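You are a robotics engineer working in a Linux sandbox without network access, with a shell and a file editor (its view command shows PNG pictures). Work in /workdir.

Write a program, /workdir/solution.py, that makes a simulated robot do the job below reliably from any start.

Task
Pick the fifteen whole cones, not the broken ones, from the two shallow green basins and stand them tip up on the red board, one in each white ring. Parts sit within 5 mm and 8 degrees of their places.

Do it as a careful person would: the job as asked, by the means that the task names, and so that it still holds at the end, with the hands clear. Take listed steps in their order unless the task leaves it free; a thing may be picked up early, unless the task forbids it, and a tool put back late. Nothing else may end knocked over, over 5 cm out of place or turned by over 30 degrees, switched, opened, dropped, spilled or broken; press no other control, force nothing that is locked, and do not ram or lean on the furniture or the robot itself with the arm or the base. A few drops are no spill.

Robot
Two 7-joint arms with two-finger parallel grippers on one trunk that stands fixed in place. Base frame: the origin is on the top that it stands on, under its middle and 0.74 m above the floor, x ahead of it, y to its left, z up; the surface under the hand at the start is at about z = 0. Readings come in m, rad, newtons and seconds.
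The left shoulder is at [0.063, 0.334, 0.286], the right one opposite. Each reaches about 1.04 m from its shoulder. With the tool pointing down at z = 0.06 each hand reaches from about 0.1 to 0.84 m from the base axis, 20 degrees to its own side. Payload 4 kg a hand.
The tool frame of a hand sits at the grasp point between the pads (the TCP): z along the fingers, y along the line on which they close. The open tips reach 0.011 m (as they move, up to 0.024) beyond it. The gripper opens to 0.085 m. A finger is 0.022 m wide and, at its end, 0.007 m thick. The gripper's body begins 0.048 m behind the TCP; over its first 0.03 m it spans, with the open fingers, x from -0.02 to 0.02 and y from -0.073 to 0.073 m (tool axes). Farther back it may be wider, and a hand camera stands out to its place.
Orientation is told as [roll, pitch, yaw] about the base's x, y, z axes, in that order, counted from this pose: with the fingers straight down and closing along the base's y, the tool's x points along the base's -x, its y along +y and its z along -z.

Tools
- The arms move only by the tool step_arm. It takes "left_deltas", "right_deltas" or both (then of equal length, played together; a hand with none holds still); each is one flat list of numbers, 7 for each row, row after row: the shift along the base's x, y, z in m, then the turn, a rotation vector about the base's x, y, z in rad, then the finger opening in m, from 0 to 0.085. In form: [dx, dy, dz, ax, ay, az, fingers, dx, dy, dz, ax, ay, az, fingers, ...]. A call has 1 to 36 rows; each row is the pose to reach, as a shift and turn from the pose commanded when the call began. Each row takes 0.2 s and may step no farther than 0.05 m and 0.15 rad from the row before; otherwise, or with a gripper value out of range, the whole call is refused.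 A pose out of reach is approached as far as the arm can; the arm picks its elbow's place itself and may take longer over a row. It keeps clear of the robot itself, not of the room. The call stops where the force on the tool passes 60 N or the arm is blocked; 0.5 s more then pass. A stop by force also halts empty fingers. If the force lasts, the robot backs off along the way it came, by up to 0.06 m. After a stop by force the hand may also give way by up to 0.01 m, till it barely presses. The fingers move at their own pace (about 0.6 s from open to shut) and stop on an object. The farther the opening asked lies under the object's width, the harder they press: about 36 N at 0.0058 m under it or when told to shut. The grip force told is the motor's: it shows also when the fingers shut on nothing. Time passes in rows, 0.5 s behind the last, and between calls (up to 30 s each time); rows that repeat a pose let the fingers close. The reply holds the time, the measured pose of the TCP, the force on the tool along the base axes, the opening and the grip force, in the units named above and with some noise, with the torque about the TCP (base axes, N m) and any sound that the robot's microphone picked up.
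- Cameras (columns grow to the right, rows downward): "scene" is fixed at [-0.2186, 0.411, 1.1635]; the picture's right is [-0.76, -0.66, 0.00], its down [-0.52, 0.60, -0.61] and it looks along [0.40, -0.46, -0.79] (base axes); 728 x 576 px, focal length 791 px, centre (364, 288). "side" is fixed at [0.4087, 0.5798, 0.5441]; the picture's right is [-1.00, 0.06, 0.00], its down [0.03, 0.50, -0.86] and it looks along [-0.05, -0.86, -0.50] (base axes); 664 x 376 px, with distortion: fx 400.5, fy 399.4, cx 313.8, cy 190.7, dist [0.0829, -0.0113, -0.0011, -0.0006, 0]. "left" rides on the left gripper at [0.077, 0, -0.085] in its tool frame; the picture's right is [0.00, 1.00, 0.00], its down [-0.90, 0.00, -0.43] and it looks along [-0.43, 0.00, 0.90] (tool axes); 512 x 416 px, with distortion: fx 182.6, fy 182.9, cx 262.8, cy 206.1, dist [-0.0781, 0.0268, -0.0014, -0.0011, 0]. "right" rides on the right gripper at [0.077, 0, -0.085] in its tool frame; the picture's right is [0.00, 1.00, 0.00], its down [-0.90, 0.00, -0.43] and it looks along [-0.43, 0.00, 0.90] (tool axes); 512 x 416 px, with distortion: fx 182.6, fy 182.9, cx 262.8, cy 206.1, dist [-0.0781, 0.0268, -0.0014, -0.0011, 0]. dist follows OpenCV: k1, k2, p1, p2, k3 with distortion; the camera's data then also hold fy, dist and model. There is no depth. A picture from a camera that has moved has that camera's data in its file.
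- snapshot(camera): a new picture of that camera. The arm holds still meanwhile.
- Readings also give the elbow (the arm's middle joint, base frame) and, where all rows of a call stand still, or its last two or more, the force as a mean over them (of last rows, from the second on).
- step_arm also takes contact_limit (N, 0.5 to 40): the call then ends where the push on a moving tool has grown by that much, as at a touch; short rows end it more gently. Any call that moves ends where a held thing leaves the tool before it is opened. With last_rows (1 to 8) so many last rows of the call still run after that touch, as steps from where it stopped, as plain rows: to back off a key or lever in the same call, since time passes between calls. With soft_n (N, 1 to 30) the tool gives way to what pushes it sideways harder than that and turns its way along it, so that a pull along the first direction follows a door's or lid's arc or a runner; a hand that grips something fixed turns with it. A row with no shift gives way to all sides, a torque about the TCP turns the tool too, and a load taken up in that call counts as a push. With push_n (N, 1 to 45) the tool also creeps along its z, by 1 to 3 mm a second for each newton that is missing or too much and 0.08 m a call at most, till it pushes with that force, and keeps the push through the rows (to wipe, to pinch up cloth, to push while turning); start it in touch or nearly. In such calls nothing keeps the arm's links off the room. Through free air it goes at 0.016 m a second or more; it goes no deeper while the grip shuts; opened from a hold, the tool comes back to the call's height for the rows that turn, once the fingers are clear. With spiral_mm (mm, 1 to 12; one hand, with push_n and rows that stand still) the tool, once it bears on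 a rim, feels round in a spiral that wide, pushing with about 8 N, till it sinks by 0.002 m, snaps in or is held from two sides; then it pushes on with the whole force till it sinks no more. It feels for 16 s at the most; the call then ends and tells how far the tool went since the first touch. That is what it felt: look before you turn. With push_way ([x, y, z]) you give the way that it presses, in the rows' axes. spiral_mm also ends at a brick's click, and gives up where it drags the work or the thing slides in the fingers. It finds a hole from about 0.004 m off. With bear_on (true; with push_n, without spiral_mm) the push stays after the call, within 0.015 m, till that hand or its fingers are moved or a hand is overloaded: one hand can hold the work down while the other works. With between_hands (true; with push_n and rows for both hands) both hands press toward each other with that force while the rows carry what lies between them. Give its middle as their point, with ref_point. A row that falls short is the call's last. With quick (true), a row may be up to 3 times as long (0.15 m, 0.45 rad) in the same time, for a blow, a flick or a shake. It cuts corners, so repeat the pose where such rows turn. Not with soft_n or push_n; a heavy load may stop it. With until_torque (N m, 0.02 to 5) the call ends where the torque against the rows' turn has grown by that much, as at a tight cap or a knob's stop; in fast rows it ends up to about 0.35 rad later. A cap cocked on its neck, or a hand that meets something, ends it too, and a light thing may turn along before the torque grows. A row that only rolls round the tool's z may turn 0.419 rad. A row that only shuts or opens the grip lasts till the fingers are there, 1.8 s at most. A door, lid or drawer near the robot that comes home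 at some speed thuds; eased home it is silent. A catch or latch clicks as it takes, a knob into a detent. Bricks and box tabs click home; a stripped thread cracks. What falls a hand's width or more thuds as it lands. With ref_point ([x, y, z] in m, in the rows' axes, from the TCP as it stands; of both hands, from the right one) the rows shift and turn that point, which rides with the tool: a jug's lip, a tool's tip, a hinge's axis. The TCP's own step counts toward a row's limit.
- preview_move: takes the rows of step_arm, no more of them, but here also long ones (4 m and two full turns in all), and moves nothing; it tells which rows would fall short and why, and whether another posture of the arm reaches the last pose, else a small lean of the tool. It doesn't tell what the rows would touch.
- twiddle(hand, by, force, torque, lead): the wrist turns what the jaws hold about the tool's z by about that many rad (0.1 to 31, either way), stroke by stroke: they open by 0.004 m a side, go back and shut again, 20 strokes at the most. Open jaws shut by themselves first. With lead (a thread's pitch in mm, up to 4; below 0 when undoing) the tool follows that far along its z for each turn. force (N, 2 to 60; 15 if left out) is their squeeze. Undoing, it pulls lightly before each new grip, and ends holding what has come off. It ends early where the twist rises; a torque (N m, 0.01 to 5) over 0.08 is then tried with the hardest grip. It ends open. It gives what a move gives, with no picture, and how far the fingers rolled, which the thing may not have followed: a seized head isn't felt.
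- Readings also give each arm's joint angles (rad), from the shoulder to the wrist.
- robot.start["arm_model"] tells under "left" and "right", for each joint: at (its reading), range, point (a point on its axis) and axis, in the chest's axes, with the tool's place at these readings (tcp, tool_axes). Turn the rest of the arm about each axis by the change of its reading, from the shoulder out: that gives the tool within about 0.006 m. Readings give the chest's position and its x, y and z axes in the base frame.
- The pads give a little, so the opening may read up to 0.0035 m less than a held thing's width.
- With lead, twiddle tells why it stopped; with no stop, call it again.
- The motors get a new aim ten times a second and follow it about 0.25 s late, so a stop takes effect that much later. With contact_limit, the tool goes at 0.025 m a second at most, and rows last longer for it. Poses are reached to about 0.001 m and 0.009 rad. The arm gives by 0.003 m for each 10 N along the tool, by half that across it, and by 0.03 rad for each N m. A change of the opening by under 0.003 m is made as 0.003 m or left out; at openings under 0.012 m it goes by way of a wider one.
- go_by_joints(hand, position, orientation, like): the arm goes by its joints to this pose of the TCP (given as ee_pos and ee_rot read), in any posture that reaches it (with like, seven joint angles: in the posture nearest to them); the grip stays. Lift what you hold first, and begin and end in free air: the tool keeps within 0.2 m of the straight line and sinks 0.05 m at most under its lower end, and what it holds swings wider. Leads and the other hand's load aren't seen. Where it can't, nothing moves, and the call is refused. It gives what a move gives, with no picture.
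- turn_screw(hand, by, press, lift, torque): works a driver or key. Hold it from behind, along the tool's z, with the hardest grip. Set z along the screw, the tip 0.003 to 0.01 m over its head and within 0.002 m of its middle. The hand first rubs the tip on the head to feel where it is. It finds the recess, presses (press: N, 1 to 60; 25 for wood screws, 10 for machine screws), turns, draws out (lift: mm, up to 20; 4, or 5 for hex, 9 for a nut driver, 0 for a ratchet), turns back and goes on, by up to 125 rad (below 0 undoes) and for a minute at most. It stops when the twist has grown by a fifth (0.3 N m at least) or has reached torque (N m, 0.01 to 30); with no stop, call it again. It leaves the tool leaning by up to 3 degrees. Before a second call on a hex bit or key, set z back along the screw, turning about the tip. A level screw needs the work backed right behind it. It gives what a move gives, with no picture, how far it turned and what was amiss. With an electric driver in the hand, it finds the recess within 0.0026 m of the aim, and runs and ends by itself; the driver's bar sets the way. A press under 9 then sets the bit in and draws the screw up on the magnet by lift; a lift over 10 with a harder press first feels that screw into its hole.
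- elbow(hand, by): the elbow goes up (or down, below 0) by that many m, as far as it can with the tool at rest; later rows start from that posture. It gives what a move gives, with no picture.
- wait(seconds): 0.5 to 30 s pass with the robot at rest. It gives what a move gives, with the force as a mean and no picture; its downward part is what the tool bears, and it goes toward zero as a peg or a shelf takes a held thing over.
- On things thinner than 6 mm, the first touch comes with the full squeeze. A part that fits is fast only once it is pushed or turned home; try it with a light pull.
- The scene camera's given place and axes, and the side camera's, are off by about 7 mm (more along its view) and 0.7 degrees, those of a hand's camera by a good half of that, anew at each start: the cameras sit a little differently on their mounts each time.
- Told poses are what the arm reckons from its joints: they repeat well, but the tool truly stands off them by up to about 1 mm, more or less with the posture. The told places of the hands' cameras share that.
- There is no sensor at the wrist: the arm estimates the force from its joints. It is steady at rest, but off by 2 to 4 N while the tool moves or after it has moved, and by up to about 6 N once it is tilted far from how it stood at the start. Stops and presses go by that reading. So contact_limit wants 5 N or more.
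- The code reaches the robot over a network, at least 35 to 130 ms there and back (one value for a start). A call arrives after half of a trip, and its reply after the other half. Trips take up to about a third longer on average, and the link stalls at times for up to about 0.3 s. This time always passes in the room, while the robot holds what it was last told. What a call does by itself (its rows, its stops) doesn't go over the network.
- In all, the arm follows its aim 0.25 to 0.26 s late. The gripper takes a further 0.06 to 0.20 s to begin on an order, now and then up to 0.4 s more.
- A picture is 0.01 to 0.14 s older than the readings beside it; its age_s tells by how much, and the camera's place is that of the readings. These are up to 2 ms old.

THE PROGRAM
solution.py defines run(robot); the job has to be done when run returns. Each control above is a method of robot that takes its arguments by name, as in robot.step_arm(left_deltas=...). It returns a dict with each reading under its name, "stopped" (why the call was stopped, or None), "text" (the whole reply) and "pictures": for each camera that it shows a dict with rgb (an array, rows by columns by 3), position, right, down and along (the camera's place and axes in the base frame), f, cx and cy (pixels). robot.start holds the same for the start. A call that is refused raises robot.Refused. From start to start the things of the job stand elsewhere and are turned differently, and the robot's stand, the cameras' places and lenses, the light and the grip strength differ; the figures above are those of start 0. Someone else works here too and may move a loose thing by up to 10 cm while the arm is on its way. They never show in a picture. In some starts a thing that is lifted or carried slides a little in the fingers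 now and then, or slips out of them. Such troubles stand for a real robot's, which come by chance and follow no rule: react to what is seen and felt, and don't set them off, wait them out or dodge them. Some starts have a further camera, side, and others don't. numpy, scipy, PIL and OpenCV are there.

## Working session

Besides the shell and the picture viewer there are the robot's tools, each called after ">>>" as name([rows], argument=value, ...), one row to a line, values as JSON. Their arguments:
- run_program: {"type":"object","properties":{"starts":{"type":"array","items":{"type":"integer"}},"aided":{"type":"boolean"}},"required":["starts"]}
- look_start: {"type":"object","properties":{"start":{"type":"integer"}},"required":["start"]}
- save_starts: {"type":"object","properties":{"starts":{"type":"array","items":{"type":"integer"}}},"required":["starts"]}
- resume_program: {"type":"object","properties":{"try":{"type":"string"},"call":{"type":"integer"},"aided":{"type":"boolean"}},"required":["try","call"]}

Start 0 reads:
t: 0.0
left_ee_pos: [0.5415, -0.0485, 0.3001]
left_ee_rot: [0.0, -0.002, 0.001]
left_wrist_force: [0.0, 0.0, 0.0]
left_moment: [0.0, 0.0, 0.0]
left_grip_width: 0.0853
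left_finger_force: 0.2
left_joint angles: [0.607, 0.799, -0.176, 0.684, 0.127, 1.663, 2.421]
left_elbow: [0.31, 0.1628, 0.5801]
right_ee_pos: [0.3994, -0.531, 0.3461]
right_ee_rot: [-0.002, 0.0, 0.0]
right_wrist_force: [0.0, 0.0, 0.0]
right_moment: [0.0, 0.0, 0.0]
right_grip_width: 0.0853
right_finger_force: 0.1
right_joint angles: [-0.003, 0.218, 0.682, 1.527, -0.136, 1.445, -2.45]
right_elbow: [0.155, -0.337, 0.6959]
chest position: [-0.0002, -0.0003, 0.286]
chest axes: [[1.0, 0.0004, 0.0], [-0.0004, 1.0, 0.0], [0.0, 0.0, 1.0]]
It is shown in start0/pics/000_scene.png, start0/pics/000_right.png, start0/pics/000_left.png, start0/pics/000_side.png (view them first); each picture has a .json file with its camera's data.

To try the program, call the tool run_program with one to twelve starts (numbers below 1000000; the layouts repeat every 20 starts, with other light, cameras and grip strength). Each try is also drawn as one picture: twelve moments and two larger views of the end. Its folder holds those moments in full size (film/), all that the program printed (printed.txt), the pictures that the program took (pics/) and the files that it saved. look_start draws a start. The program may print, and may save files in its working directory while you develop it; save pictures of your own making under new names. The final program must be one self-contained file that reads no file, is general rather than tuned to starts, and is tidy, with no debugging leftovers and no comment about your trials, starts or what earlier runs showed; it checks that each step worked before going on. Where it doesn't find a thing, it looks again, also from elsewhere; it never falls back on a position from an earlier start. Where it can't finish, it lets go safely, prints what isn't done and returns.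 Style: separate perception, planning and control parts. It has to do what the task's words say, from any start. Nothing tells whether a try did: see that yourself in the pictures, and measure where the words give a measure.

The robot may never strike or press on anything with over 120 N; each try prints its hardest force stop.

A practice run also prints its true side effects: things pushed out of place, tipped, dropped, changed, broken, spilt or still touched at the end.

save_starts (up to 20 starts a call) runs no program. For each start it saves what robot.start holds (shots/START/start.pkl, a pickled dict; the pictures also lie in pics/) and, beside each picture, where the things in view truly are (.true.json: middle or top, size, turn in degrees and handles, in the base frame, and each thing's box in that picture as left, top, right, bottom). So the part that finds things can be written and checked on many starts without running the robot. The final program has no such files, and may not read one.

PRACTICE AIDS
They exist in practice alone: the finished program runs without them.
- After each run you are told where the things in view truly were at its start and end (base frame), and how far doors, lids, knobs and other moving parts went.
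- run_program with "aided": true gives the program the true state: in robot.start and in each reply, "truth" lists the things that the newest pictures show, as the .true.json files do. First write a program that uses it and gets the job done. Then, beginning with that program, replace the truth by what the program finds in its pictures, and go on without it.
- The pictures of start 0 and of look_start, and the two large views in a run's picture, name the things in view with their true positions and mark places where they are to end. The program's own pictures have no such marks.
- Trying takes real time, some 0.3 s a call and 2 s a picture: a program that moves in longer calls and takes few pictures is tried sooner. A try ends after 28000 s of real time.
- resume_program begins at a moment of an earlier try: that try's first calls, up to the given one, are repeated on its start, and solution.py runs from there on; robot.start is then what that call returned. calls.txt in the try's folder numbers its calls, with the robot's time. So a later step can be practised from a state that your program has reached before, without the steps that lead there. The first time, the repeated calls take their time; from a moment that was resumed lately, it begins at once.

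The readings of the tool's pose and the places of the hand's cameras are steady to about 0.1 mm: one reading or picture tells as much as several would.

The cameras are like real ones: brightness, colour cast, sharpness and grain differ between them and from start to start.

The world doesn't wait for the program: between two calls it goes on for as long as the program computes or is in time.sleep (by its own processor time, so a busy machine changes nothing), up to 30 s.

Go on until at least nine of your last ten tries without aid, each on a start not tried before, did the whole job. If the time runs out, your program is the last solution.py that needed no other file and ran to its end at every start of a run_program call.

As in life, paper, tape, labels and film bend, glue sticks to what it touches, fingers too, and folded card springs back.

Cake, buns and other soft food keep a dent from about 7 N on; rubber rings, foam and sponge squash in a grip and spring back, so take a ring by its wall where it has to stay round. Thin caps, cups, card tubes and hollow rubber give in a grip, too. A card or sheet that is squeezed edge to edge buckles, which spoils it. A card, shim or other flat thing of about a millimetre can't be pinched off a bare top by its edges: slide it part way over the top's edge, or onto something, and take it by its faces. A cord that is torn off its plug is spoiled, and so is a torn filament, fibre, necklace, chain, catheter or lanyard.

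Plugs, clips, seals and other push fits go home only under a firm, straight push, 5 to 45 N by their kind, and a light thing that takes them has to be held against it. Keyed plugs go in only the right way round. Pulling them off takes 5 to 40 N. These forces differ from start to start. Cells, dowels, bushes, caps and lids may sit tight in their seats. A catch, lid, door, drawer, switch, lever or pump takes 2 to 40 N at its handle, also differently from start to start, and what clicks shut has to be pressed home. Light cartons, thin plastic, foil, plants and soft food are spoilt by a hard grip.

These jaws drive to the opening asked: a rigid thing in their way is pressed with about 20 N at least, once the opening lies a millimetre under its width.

```bash
cd /workdir; ls -laR . | head -50; for f in start0/pics/*.json; do echo $f; cat $f; echo; done; nproc; python3 -V; pip list 2>/dev/null
```

```text
.:
total 16
drwxr-xr-x  4 agent agent 4096 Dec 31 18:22 .
drwxr-xr-x 22 root  root  4096 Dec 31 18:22 ..
drwxr-xr-x  2 agent agent 4096 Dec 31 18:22 pics
drwxr-xr-x  3 agent agent 4096 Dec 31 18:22 start0

./pics:
total 8
drwxr-xr-x 2 agent agent 4096 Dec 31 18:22 .
drwxr-xr-x 4 agent agent 4096 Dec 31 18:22 ..

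./start0:
total 12
drwxr-xr-x 3 agent agent 4096 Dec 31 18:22 .
drwxr-xr-x 4 agent agent 4096 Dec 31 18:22 ..
drwxr-xr-x 2 agent agent 4096 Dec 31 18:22 pics

./start0/pics:
total 1508
drwxr-xr-x 2 agent agent   4096 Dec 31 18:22 .
drwxr-xr-x 3 agent agent   4096 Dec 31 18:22 ..
-rw-r--r-- 1 agent agent    276 Jan  1  1970 000_left.json
-rw-r--r-- 1 agent agent 339933 Jan  1  1970 000_left.png
-rw-r--r-- 1 agent agent    276 Jan  1  1970 000_right.json
-rw-r--r-- 1 agent agent 243633 Jan  1  1970 000_right.png
-rw-r--r-- 1 agent agent    198 Jan  1  1970 000_scene.json
-rw-r--r-- 1 agent agent 595824 Jan  1  1970 000_scene.png
-rw-r--r-- 1 agent agent    276 Jan  1  1970 000_side.json
-rw-r--r-- 1 agent agent 335594 Jan  1  1970 000_side.png
start0/pics/000_left.json
{"position": [0.4648, -0.0482, 0.3846], "right": [-0.0019, 1.0, 0.0004], "down": [0.9032, 0.0015, 0.4293], "along": [0.4293, 0.0013, -0.9032], "f": 182.6, "cx": 262.8, "cy": 206.1, "fy": 182.9, "dist": [-0.0781, 0.0268, -0.0014, -0.0011, 0], "model": "radial", "age_s": 0.041}
start0/pics/000_right.json
{"position": [0.3232, -0.5293, 0.43], "right": [-0.0006, 1.0, -0.0004], "down": [0.9034, 0.0007, 0.4289], "along": [0.4289, -0.0001, -0.9034], "f": 182.6, "cx": 262.8, "cy": 206.1, "fy": 182.9, "dist": [-0.0781, 0.0268, -0.0014, -0.0011, 0], "model": "radial", "age_s": 0.024}
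start0/pics/000_scene.json
{"position": [-0.2186, 0.411, 1.1635], "right": [-0.7553, -0.6554, 0.0], "down": [-0.5183, 0.5974, -0.612], "along": [0.4011, -0.4622, -0.7909], "f": 791.3, "cx": 364.0, "cy": 288.0, "age_s": 0.073}
start0/pics/000_side.json
{"position": [0.4087, 0.5798, 0.5441], "right": [-0.9983, 0.058, 0.0], "down": [0.0292, 0.5018, -0.8645], "along": [-0.0502, -0.863, -0.5027], "f": 400.5, "cx": 313.8, "cy": 190.7, "fy": 399.4, "dist": [0.0829, -0.0113, -0.0011, -0.0006, 0], "model": "radial", "age_s": 0.113}
2
Python 3.13.15
```

View /workdir/start0/pics/000_scene.png

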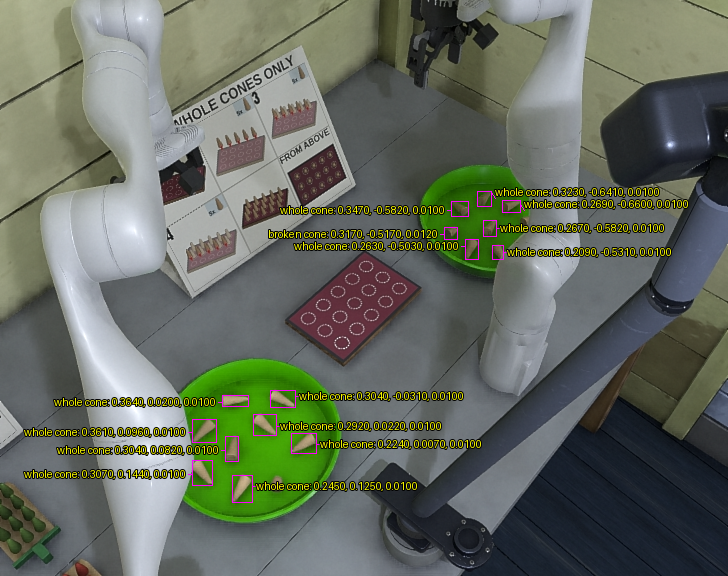

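View /workdir/start0/pics/000_right.png

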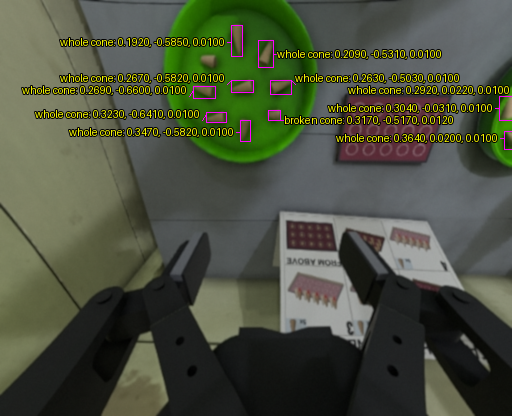

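View /workdir/start0/pics/000_left.png

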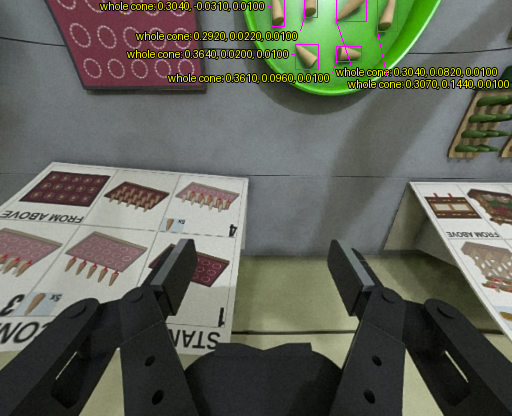

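View /workdir/start0/pics/000_side.png

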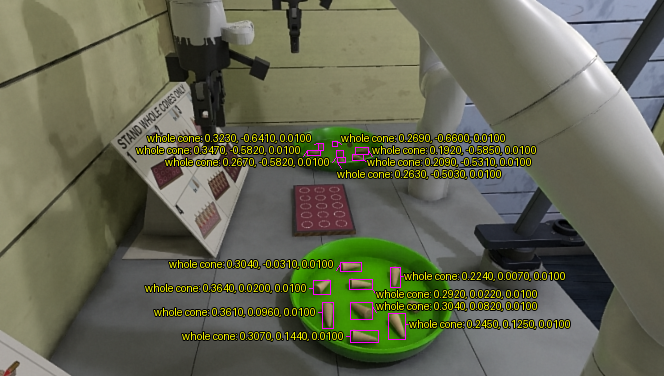

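>>> save_starts(starts=[0,1,2,3,4,5,6,7,8,9,10,11,12,13,14,15,16,17,18,19])

```text
shots/0: start.pkl, pics/000_scene.true.json, pics/000_right.true.json, pics/000_left.true.json, pics/000_side.true.json
shots/1: start.pkl, pics/000_scene.true.json, pics/000_right.true.json, pics/000_left.true.json, pics/000_side.true.json
shots/2: start.pkl, pics/000_scene.true.json, pics/000_right.true.json, pics/000_left.true.json, pics/000_side.true.json
shots/3: start.pkl, pics/000_scene.true.json, pics/000_right.true.json, pics/000_left.true.json, pics/000_side.true.json
shots/4: start.pkl, pics/000_scene.true.json, pics/000_right.true.json, pics/000_left.true.json, pics/000_side.true.json
shots/5: start.pkl, pics/000_scene.true.json, pics/000_right.true.json, pics/000_left.true.json, pics/000_side.true.json
shots/6: start.pkl, pics/000_scene.true.json, pics/000_right.true.json, pics/000_left.true.json, pics/000_side.true.json
shots/7: start.pkl, pics/000_scene.true.json, pics/000_right.true.json, pics/000_left.true.json, pics/000_side.true.json
shots/8: start.pkl, pics/000_scene.true.json, pics/000_right.true.json, pics/000_left.true.json, pics/000_side.true.json
shots/9: start.pkl, pics/000_scene.true.json, pics/000_right.true.json, pics/000_left.true.json, pics/000_side.true.json
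shots/10: start.pkl, pics/000_scene.true.json, pics/000_right.true.json, pics/000_left.true.json, pics/000_side.true.json
shots/11: start.pkl, pics/000_scene.true.json, pics/000_right.true.json, pics/000_left.true.json, pics/000_side.true.json
shots/12: start.pkl, pics/000_scene.true.json, pics/000_right.true.json, pics/000_left.true.json, pics/000_side.true.json
shots/13: start.pkl, pics/000_scene.true.json, pics/000_right.true.json, pics/000_left.true.json, pics/000_side.true.json
shots/14: start.pkl, pics/000_scene.true.json, pics/000_right.true.json, pics/000_left.true.json, pics/000_side.true.json
shots/15: start.pkl, pics/000_scene.true.json, pics/000_right.true.json, pics/000_left.true.json, pics/000_side.true.json
shots/16: start.pkl, pics/000_scene.true.json, pics/000_right.true.json, pics/000_left.true.json, pics/000_side.true.json
shots/17: start.pkl, pics/000_scene.true.json, pics/000_right.true.json, pics/000_left.true.json, pics/000_side.true.json
shots/18: start.pkl, pics/000_scene.true.json, pics/000_right.true.json, pics/000_left.true.json, pics/000_side.true.json
shots/19: start.pkl, pics/000_scene.true.json, pics/000_right.true.json, pics/000_left.true.json, pics/000_side.true.json
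```

```bash
cd /workdir; ls shots/0 shots/0/pics; cat shots/0/pics/000_scene.true.json; echo; python3 -c "
import pickle
s=pickle.load(open('shots/0/start.pkl','rb'))
for k,v in s.items():
    if k=='pictures':
        for c,p in v.items(): print(c,{a:(b if a!='rgb' else b.shape) for a,b in p.items()})
    else: print(k,repr(v))
"; python3 -c "import numpy, scipy, cv2, PIL; print(numpy.__version__, scipy.__version__, cv2.__version__, PIL.__version__)"; python3 -c "import matplotlib"; python3 -c "import mujoco"; which gcc g++; free -g
```

```text
shots/0:
pics
start.pkl

shots/0/pics:
000_left.json
000_left.png
000_left.true.json
000_right.json
000_right.png
000_right.true.json
000_scene.json
000_scene.png
000_scene.true.json
000_side.json
000_side.png
000_side.true.json
{"time_s": 0.0, "things": [{"name": "whole cone", "centre": [0.245, 0.125, 0.01], "size": [0.019, 0.019, 0.042], "yaw": -76.0, "tilt": 99, "foot_top_z": [-0.003, 0.023], "box": [232, 475, 252, 502]}, {"name": "whole cone", "centre": [0.224, 0.007, 0.01], "size": [0.019, 0.019, 0.042], "yaw": -106.0, "tilt": 99, "foot_top_z": [-0.003, 0.023], "box": [291, 433, 316, 453]}, {"name": "whole cone", "centre": [0.292, 0.022, 0.01], "size": [0.019, 0.019, 0.042], "yaw": 0.0, "tilt": 99, "foot_top_z": [-0.003, 0.023], "box": [253, 414, 276, 435]}, {"name": "whole cone", "centre": [0.304, -0.031, 0.01], "size": [0.019, 0.019, 0.042], "yaw": 14.0, "tilt": 99, "foot_top_z": [-0.003, 0.023], "box": [270, 390, 295, 407]}, {"name": "whole cone", "centre": [0.304, 0.082, 0.01], "size": [0.019, 0.019, 0.042], "yaw": 129.0, "tilt": 99, "foot_top_z": [-0.003, 0.023], "box": [225, 436, 238, 461]}, {"name": "whole cone", "centre": [0.307, 0.144, 0.01], "size": [0.019, 0.019, 0.042], "yaw": -8.0, "tilt": 99, "foot_top_z": [-0.003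, 0.023], "box": [192, 460, 212, 485]}, {"name": "whole cone", "centre": [0.361, 0.096, 0.01], "size": [0.019, 0.019, 0.042], "yaw": -90.0, "tilt": 99, "foot_top_z": [-0.003, 0.023], "box": [192, 419, 216, 442]}, {"name": "whole cone", "centre": [0.364, 0.02, 0.01], "size": [0.019, 0.019, 0.042], "yaw": 50.0, "tilt": 99, "foot_top_z": [-0.003, 0.023], "box": [222, 395, 248, 406]}, {"name": "whole cone", "centre": [0.209, -0.531, 0.01], "size": [0.019, 0.019, 0.042], "yaw": -24.0, "tilt": 99, "foot_top_z": [-0.003, 0.023], "box": [492, 245, 503, 259]}, {"name": "whole cone", "centre": [0.192, -0.585, 0.01], "size": [0.019, 0.019, 0.042], "yaw": -176.0, "tilt": 99, "foot_top_z": [-0.003, 0.023]}, {"name": "whole cone", "centre": [0.269, -0.66, 0.01], "size": [0.019, 0.019, 0.042], "yaw": 75.0, "tilt": 99, "foot_top_z": [-0.003, 0.023], "box": [502, 200, 520, 212]}, {"name": "whole cone", "centre": [0.267, -0.582, 0.01], "size": [0.019, 0.019, 0.042], "yaw": 100.0, "tilt": 99, "foot_top_z": [-0.003, 0.023], "box": [483, 220, 496, 236]}, {"name": "whole cone", "centre": [0.347, -0.582, 0.01], "size": [0.019, 0.019, 0.042], "yaw": 166.0, "tilt": 99, "foot_top_z": [-0.003, 0.023], "box": [451, 201, 468, 216]}, {"name": "whole cone", "centre": [0.263, -0.503, 0.01], "size": [0.019, 0.019, 0.042], "yaw": -72.0, "tilt": 99, "foot_top_z": [-0.003, 0.023], "box": [465, 239, 478, 259]}, {"name": "whole cone", "centre": [0.323, -0.641, 0.01], "size": [0.019, 0.019, 0.042], "yaw": 98.0, "tilt": 99, "foot_top_z": [-0.003, 0.023], "box": [477, 191, 491, 206]}, {"name": "broken cone", "centre": [0.317, -0.517, 0.012], "size": [0.019, 0.019, 0.024], "yaw": 87.0, "tilt": 99, "foot_top_z": [0.0, 0.023], "box": [444, 227, 457, 239]}]}
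stopped None
text 't: 0.0\nleft_ee_pos: [0.5415, -0.0485, 0.3001]\nleft_ee_rot: [0.0, -0.002, 0.001]\nleft_wrist_force: [0.0, 0.0, 0.0]\nleft_moment: [0.0, 0.0, 0.0]\nleft_grip_width: 0.0853\nleft_finger_force: 0.2\nleft_joint angles: [0.607, 0.799, -0.176, 0.684, 0.127, 1.663, 2.421]\nleft_elbow: [0.31, 0.1628, 0.5801]\nright_ee_pos: [0.3994, -0.531, 0.3461]\nright_ee_rot: [-0.002, 0.0, 0.0]\nright_wrist_force: [0.0, 0.0, 0.0]\nright_moment: [0.0, 0.0, 0.0]\nright_grip_width: 0.0853\nright_finger_force: 0.1\nright_joint angles: [-0.003, 0.218, 0.682, 1.527, -0.136, 1.445, -2.45]\nright_elbow: [0.155, -0.337, 0.6959]\nchest position: [-0.0002, -0.0003, 0.286]\nchest axes: [[1.0, 0.0004, 0.0], [-0.0004, 1.0, 0.0], [0.0, 0.0, 1.0]]'
t 0.0
left_ee_pos [0.5415, -0.0485, 0.3001]
left_ee_rot [0.0, -0.002, 0.001]
left_wrist_force [0.0, 0.0, 0.0]
left_moment [0.0, 0.0, 0.0]
left_grip_width 0.0853
left_finger_force 0.2
left_joint angles [0.607, 0.799, -0.176, 0.684, 0.127, 1.663, 2.421]
left_elbow [0.31, 0.1628, 0.5801]
right_ee_pos [0.3994, -0.531, 0.3461]
right_ee_rot [-0.002, 0.0, 0.0]
right_wrist_force [0.0, 0.0, 0.0]
right_moment [0.0, 0.0, 0.0]
right_grip_width 0.0853
right_finger_force 0.1
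right_joint angles [-0.003, 0.218, 0.682, 1.527, -0.136, 1.445, -2.45]
right_elbow [0.155, -0.337, 0.6959]
chest position [-0.0002, -0.0003, 0.286]
chest axes [[1.0, 0.0004, 0.0], [-0.0004, 1.0, 0.0], [0.0, 0.0, 1.0]]
scene {'position': array([-0.2186,  0.411 ,  1.1635]), 'right': array([-0.7553, -0.6554,  0.    ]), 'down': array([-0.5183,  0.5974, -0.612 ]), 'along': array([ 0.4011, -0.4622, -0.7909]), 'f': 791.3, 'cx': 364.0, 'cy': 288.0, 'age_s': 0.073, 'rgb': (576, 728, 3)}
right {'position': array([ 0.3232, -0.5293,  0.43  ]), 'right': array([-6.e-04,  1.e+00, -4.e-04]), 'down': array([9.034e-01, 7.000e-04, 4.289e-01]), 'along': array([ 4.289e-01, -1.000e-04, -9.034e-01]), 'f': 182.6, 'cx': 262.8, 'cy': 206.1, 'fy': 182.9, 'dist': array([-0.0781,  0.0268, -0.0014, -0.0011,  0.    ]), 'model': 'radial', 'age_s': 0.024, 'rgb': (416, 512, 3)}
left {'position': array([ 0.4648, -0.0482,  0.3846]), 'right': array([-1.9e-03,  1.0e+00,  4.0e-04]), 'down': array([0.9032, 0.0015, 0.4293]), 'along': array([ 0.4293,  0.0013, -0.9032]), 'f': 182.6, 'cx': 262.8, 'cy': 206.1, 'fy': 182.9, 'dist': array([-0.0781,  0.0268, -0.0014, -0.0011,  0.    ]), 'model': 'radial', 'age_s': 0.041, 'rgb': (416, 512, 3)}
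side {'position': array([0.4087, 0.5798, 0.5441]), 'right': array([-0.9983,  0.058 ,  0.    ]), 'down': array([ 0.0292,  0.5018, -0.8645]), 'along': array([-0.0502, -0.863 , -0.5027]), 'f': 400.5, 'cx': 313.8, 'cy': 190.7, 'fy': 399.4, 'dist': array([ 0.0829, -0.0113, -0.0011, -0.0006,  0.    ]), 'model': 'radial', 'age_s': 0.113, 'rgb': (376, 664, 3)}
arm_model {'left': {'at': [0.60772, 0.80023, -0.17663, 0.68434, 0.12723, 1.66312, 2.42112], 'range': [[-3.05433, 3.05433], [-2.19911, 2.19911], [-3.05433, 3.05433], [0.03491, 2.53073], [-3.05433, 3.05433], [-2.04204, 2.04204], [-3.05433, 3.05433]], 'point': [[0.06, 0.33, -0.1283], [0.0631, 0.3344, 0.0], [0.1906, 0.2535, 0.1466], [0.3103, 0.1626, 0.2939], [0.4622, 0.0211, 0.3142], [0.5414, -0.0485, 0.324], [0.5414, -0.0487, 0.1566]], 'axis': [[0.0, 0.0, -1.0], [0.571, 0.8209, 0.0], [0.589, -0.4097, 0.6966], [0.6626, 0.7383, -0.126], [0.7489, -0.6561, 0.0932], [0.659, 0.7522, 0.0004], [0.001, -0.0004, -1.0]], 'slides': [False, False, False, False, False, False, False], 'tcp': [0.5416, -0.0488, 0.0145], 'tool_axes': [[-1.0, -0.001, -0.001], [-0.001, 1.0, -0.0004], [0.001, -0.0004, -1.0]]}, 'right': {'at': [-0.00297, 0.21729, 0.6826, 1.52751, -0.13666, 1.44461, -2.45097], 'range': [[-3.05433, 3.05433], [-2.19911, 2.19911], [-3.05433, 3.05433], [0.03491, 2.53073], [-3.05433, 3.05433], [-2.04204, 2.04204], [-3.05433, 3.05433]], 'point': [[0.06, -0.33, -0.1283], [0.06, -0.3354, 0.0], [0.1053, -0.3419, 0.2055], [0.1546, -0.3371, 0.41], [0.3179, -0.4639, 0.3831], [0.399, -0.5308, 0.3699], [0.3992, -0.5309, 0.2024]], 'axis': [[0.0, 0.0, 1.0], [0.0029, 1.0, 0.0], [-0.2156, 0.0006, -0.9765], [0.6181, 0.7742, -0.136], [-0.7645, 0.6324, 0.125], [0.6373, 0.7706, -0.0008], [-0.0002, 0.0012, 1.0]], 'slides': [False, False, False, False, False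, False, False], 'tcp': [0.3992, -0.531, 0.0604], 'tool_axes': [[-1.0, 0.0003, -0.0002], [0.0003, 1.0, -0.0012], [0.0002, -0.0012, -1.0]]}}
2.3.5 1.16.1 4.12.0 12.3.0
               total        used        free      shared  buff/cache   available
Mem:               3           0           3           0           0           3
Swap:              0           0           0Traceback (most recent call last):
  File "<string>", line 1, in <module>
    import matplotlib
ModuleNotFoundError: No module named 'matplotlib'
which: no gcc in (/usr/local/sbin:/usr/local/bin:/usr/sbin:/usr/bin:/sbin:/bin)
which: no g++ in (/usr/local/sbin:/usr/local/bin:/usr/sbin:/usr/bin:/sbin:/bin)
```

```bash
cd /workdir; mkdir -p dev; cat > dev/mont.py <<'E'
import pickle,sys,numpy as np,cv2
def load(i): return pickle.load(open(f'/workdir/shots/{i}/start.pkl','rb'))
if __name__=='__main__':
    for k in range(0,20,4):
        ims=[]
        for i in range(k,k+4):
            im=load(i)['pictures']['scene']['rgb']
            c=np.zeros((600,800,3),np.uint8); h,w=im.shape[:2]; c[:min(h,600),:min(w,800)]=im[:600,:800]
            cv2.putText(c,str(i),(10,30),0,1,(255,0,0),2); ims.append(c)
        m=np.vstack([np.hstack(ims[:2]),np.hstack(ims[2:])])
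        cv2.imwrite(f'/workdir/dev/m{k}.png',m[:,:,::-1])
    for i in range(20):
        s=load(i); print(i,{c:(p['rgb'].shape[:2],round(p['f'])) for c,p in s['pictures'].items()},s['left_ee_pos'],s['left_ee_rot'],s['right_ee_pos'],s['right_ee_rot'],s['chest position'],s['pictures']['scene']['position'])
E
python3 dev/mont.py; python3 - <<'E'
import json,glob
for i in range(20):
    th={}
    for f in glob.glob(f'/workdir/shots/{i}/pics/*.true.json'):
        for t in json.load(open(f))['things']: th[(t['name'],tuple(t['centre']))]=t
    from collections import Counter
    print(i,Counter((t['name'],tuple(t['size']),t.get('tilt'),t['centre'][2]) for t in th.values()))
E
```

```text
0 {'scene': ((576, 728), 791), 'right': ((416, 512), 183), 'left': ((416, 512), 183), 'side': ((376, 664), 400)} [0.5415, -0.0485, 0.3001] [0.0, -0.002, 0.001] [0.3994, -0.531, 0.3461] [-0.002, 0.0, 0.0] [-0.0002, -0.0003, 0.286] [-0.2186  0.411   1.1635]
1 {'scene': ((576, 728), 698), 'right': ((416, 512), 183), 'left': ((416, 512), 183), 'side': ((376, 664), 481)} [0.5565, 0.384, 0.2473] [0.0, 0.0, 0.0] [0.3686, -0.073, 0.3306] [0.002, 0.0, 0.002] [0.0001, 0.0001, 0.2858] [0.355  0.701  0.7806]
2 {'scene': ((576, 728), 623), 'right': ((416, 512), 183), 'left': ((416, 512), 183), 'side': ((376, 664), 514)} [0.4336, 0.1543, 0.3179] [0.002, 0.0, 0.002] [0.4694, -0.2744, 0.3209] [0.0, -0.002, 0.0] [0.0001, 0.0001, 0.2857] [0.3048 0.7503 0.6487]
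3 {'scene': ((576, 728), 611), 'right': ((416, 512), 183), 'left': ((416, 512), 183), 'side': ((376, 664), 490)} [0.3691, -0.0741, 0.3458] [0.0, 0.0, 0.002] [0.4505, -0.603, 0.2563] [-0.002, 0.0, 0.0] [-0.0001, 0.0, 0.2857] [0.6314 0.3176 0.6815]
4 {'scene': ((576, 728), 592), 'right': ((416, 512), 183), 'left': ((416, 512), 183), 'side': ((376, 664), 514)} [0.4534, -0.0778, 0.3314] [0.0, 0.0, 0.0] [0.2098, -0.7814, 0.3035] [-0.002, 0.0, 0.0] [-0.0001, -0.0001, 0.2859] [0.0461 0.2596 0.8359]
5 {'scene': ((576, 728), 522), 'right': ((416, 512), 183), 'left': ((416, 512), 183), 'side': ((376, 664), 514)} [0.4537, -0.0771, 0.346] [0.0, -0.002, 0.0] [0.4353, -0.6231, 0.3063] [0.0, 0.0, 0.0] [-0.0002, 0.0002, 0.2859] [-0.0236  0.1988  0.8964]
6 {'scene': ((576, 728), 791), 'right': ((416, 512), 183), 'left': ((416, 512), 183), 'side': ((376, 664), 501)} [0.3687, -0.0738, 0.3462] [0.0, 0.0, 0.0] [0.2062, -0.7816, 0.2838] [0.0, 0.002, -0.002] [0.0, -0.0001, 0.2858] [0.6578 0.5847 0.9732]
7 {'scene': ((576, 728), 697), 'right': ((416, 512), 183), 'left': ((416, 512), 183), 'side': ((376, 664), 514)} [0.5432, -0.0235, 0.2864] [0.0, 0.0, -0.002] [0.4269, -0.6196, 0.2658] [0.0, 0.0, 0.001] [-0.0, 0.0001, 0.2857] [-0.1648  0.3601  0.6948]
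8 {'scene': ((576, 728), 563), 'right': ((416, 512), 183), 'left': ((416, 512), 183), 'side': ((376, 664), 394)} [0.3764, -0.0067, 0.2726] [0.0, 0.0, 0.002] [0.07, -0.8053, 0.2436] [0.0, 0.0, 0.002] [-0.0002, 0.0, 0.2859] [-0.0535  0.0856  0.8912]
9 {'scene': ((576, 728), 587), 'right': ((416, 512), 183), 'left': ((416, 512), 183), 'side': ((376, 664), 514)} [0.452, -0.0831, 0.2525] [0.0, 0.0, 0.0] [0.063, -0.6762, 0.3458] [0.002, 0.0, 0.003] [0.0, 0.0001, 0.2858] [0.0134 0.2635 0.7926]
10 {'scene': ((576, 728), 714), 'right': ((416, 512), 183), 'left': ((416, 512), 183), 'side': ((376, 664), 500)} [0.5431, -0.0052, 0.3079] [0.0, 0.0, 0.0] [0.4079, -0.4733, 0.3098] [0.0, 0.002, 0.002] [0.0, 0.0001, 0.2859] [-0.1892  0.3824  0.6629]
11 {'scene': ((576, 728), 744), 'right': ((416, 512), 183), 'left': ((416, 512), 183), 'side': ((376, 664), 502)} [0.3744, -0.0373, 0.2582] [0.0, 0.0, 0.002] [0.402, -0.6098, 0.261] [-0.002, 0.0, 0.0] [0.0001, 0.0002, 0.2859] [-0.1722  0.3224  0.7281]
12 {'scene': ((576, 728), 791), 'right': ((416, 512), 183), 'left': ((416, 512), 183), 'side': ((376, 664), 514)} [0.369, -0.0733, 0.3351] [0.0, 0.0, 0.0] [0.4628, -0.5926, 0.264] [0.0, 0.002, 0.002] [-0.0001, 0.0001, 0.2859] [-0.3564 -0.8183  1.1792]
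13 {'scene': ((576, 728), 613), 'right': ((416, 512), 183), 'left': ((416, 512), 183), 'side': ((376, 664), 514)} [0.5356, -0.0929, 0.242] [0.0, 0.0, 0.002] [0.4653, -0.5911, 0.2379] [0.0, 0.0, 0.002] [0.0001, 0.0, 0.2857] [-0.1097  0.3948  0.7068]
14 {'scene': ((576, 728), 626), 'right': ((416, 512), 183), 'left': ((416, 512), 183), 'side': ((376, 664), 458)} [0.3759, -0.0172, 0.2715] [0.0, 0.0, 0.0] [0.3644, -0.459, 0.3457] [0.001, -0.002, 0.001] [-0.0, -0.0001, 0.2859] [-0.0902  0.3326  0.7635]
15 {'scene': ((576, 728), 570), 'right': ((416, 512), 183), 'left': ((416, 512), 183), 'side': ((376, 664), 514)} [0.3735, -0.0509, 0.2435] [0.0, 0.0, 0.004] [0.2065, -0.7816, 0.2579] [-0.002, 0.0, 0.0] [0.0001, -0.0001, 0.2857] [0.1155 0.1552 0.909 ]
16 {'scene': ((576, 728), 791), 'right': ((416, 512), 183), 'left': ((416, 512), 183), 'side': ((376, 664), 467)} [0.5424, -0.0303, 0.3363] [0.0, 0.0, 0.0] [0.0696, -0.6792, 0.3376] [0.002, 0.0, 0.0] [0.0001, 0.0, 0.2858] [-0.1623  0.4974  1.0383]
17 {'scene': ((576, 728), 614), 'right': ((416, 512), 183), 'left': ((416, 512), 183), 'side': ((376, 664), 426)} [0.5436, -0.0053, 0.2822] [0.0, 0.0, 0.002] [0.4246, -0.563, 0.2654] [0.0, 0.0, 0.0] [-0.0, 0.0, 0.2859] [-0.0191  0.3483  0.8295]
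18 {'scene': ((576, 728), 791), 'right': ((416, 512), 183), 'left': ((416, 512), 183), 'side': ((376, 664), 422)} [0.4518, -0.0857, 0.3406] [0.0, 0.0, 0.0] [0.4215, -0.6235, 0.2916] [-0.001, -0.001, 0.0] [-0.0001, 0.0, 0.2857] [-0.3655  0.343   1.1188]
19 {'scene': ((576, 728), 791), 'right': ((416, 512), 183), 'left': ((416, 512), 183), 'side': ((376, 664), 399)} [0.4359, 0.1459, 0.339] [0.0, 0.0, 0.002] [0.5035, -0.2038, 0.2775] [0.0, 0.0, 0.0] [-0.0001, -0.0001, 0.2857] [0.2096 0.9547 0.9138]
0 Counter({('whole cone', (0.019, 0.019, 0.042), 99, 0.01): 15, ('broken cone', (0.019, 0.019, 0.024), 99, 0.012): 1})
1 Counter({('whole cone', (0.019, 0.019, 0.042), 99, 0.01): 15, ('shallow basin', (0.274, 0.274, 0.043), 0, 0.021): 1})
2 Counter({('whole cone', (0.019, 0.019, 0.042), 99, 0.01): 15, ('broken cone', (0.019, 0.019, 0.024), 99, 0.012): 1})
3 Counter({('whole cone', (0.019, 0.019, 0.042), 99, 0.01): 15, ('broken cone', (0.019, 0.019, 0.024), 99, 0.012): 1})
4 Counter({('whole cone', (0.019, 0.019, 0.042), 99, 0.01): 15, ('broken cone', (0.019, 0.019, 0.026), 99, 0.012): 1})
5 Counter({('whole cone', (0.019, 0.019, 0.042), 99, 0.01): 15, ('broken cone', (0.019, 0.019, 0.024), 99, 0.012): 1})
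6 Counter({('whole cone', (0.019, 0.019, 0.042), 99, 0.01): 15, ('broken cone', (0.019, 0.019, 0.026), 99, 0.012): 1})
7 Counter({('whole cone', (0.019, 0.019, 0.042), 99, 0.01): 15, ('broken cone', (0.019, 0.019, 0.024), 99, 0.012): 1})
8 Counter({('whole cone', (0.019, 0.019, 0.042), 99, 0.01): 15, ('broken cone', (0.019, 0.019, 0.026), 99, 0.012): 1})
9 Counter({('whole cone', (0.019, 0.019, 0.042), 99, 0.01): 15, ('shallow basin', (0.274, 0.274, 0.043), 0, 0.021): 1})
10 Counter({('whole cone', (0.019, 0.019, 0.042), 99, 0.01): 15, ('broken cone', (0.019, 0.019, 0.024), 99, 0.012): 1})
11 Counter({('whole cone', (0.019, 0.019, 0.042), 99, 0.01): 15, ('broken cone', (0.019, 0.019, 0.024), 99, 0.012): 1})
12 Counter({('whole cone', (0.019, 0.019, 0.042), 99, 0.01): 15, ('broken cone', (0.019, 0.019, 0.024), 99, 0.012): 1})
13 Counter({('whole cone', (0.019, 0.019, 0.042), 99, 0.01): 15, ('cone leaflet', (0.42, 0.193, 0.265), 0, 0.133): 1})
14 Counter({('whole cone', (0.019, 0.019, 0.042), 99, 0.01): 15, ('shallow basin', (0.274, 0.274, 0.043), 0, 0.021): 1})
15 Counter({('whole cone', (0.019, 0.019, 0.042), 99, 0.01): 15, ('broken cone', (0.019, 0.019, 0.026), 99, 0.012): 1})
16 Counter({('whole cone', (0.019, 0.019, 0.042), 99, 0.01): 15, ('broken cone', (0.019, 0.019, 0.026), 99, 0.012): 1})
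17 Counter({('whole cone', (0.019, 0.019, 0.042), 99, 0.01): 15, ('broken cone', (0.019, 0.019, 0.024), 99, 0.012): 1})
18 Counter({('whole cone', (0.019, 0.019, 0.042), 99, 0.01): 15, ('shallow basin', (0.274, 0.274, 0.043), 0, 0.021): 1})
19 Counter({('whole cone', (0.019, 0.019, 0.042), 99, 0.01): 15, ('cone leaflet', (0.42, 0.193, 0.265), 0, 0.133): 1})
```

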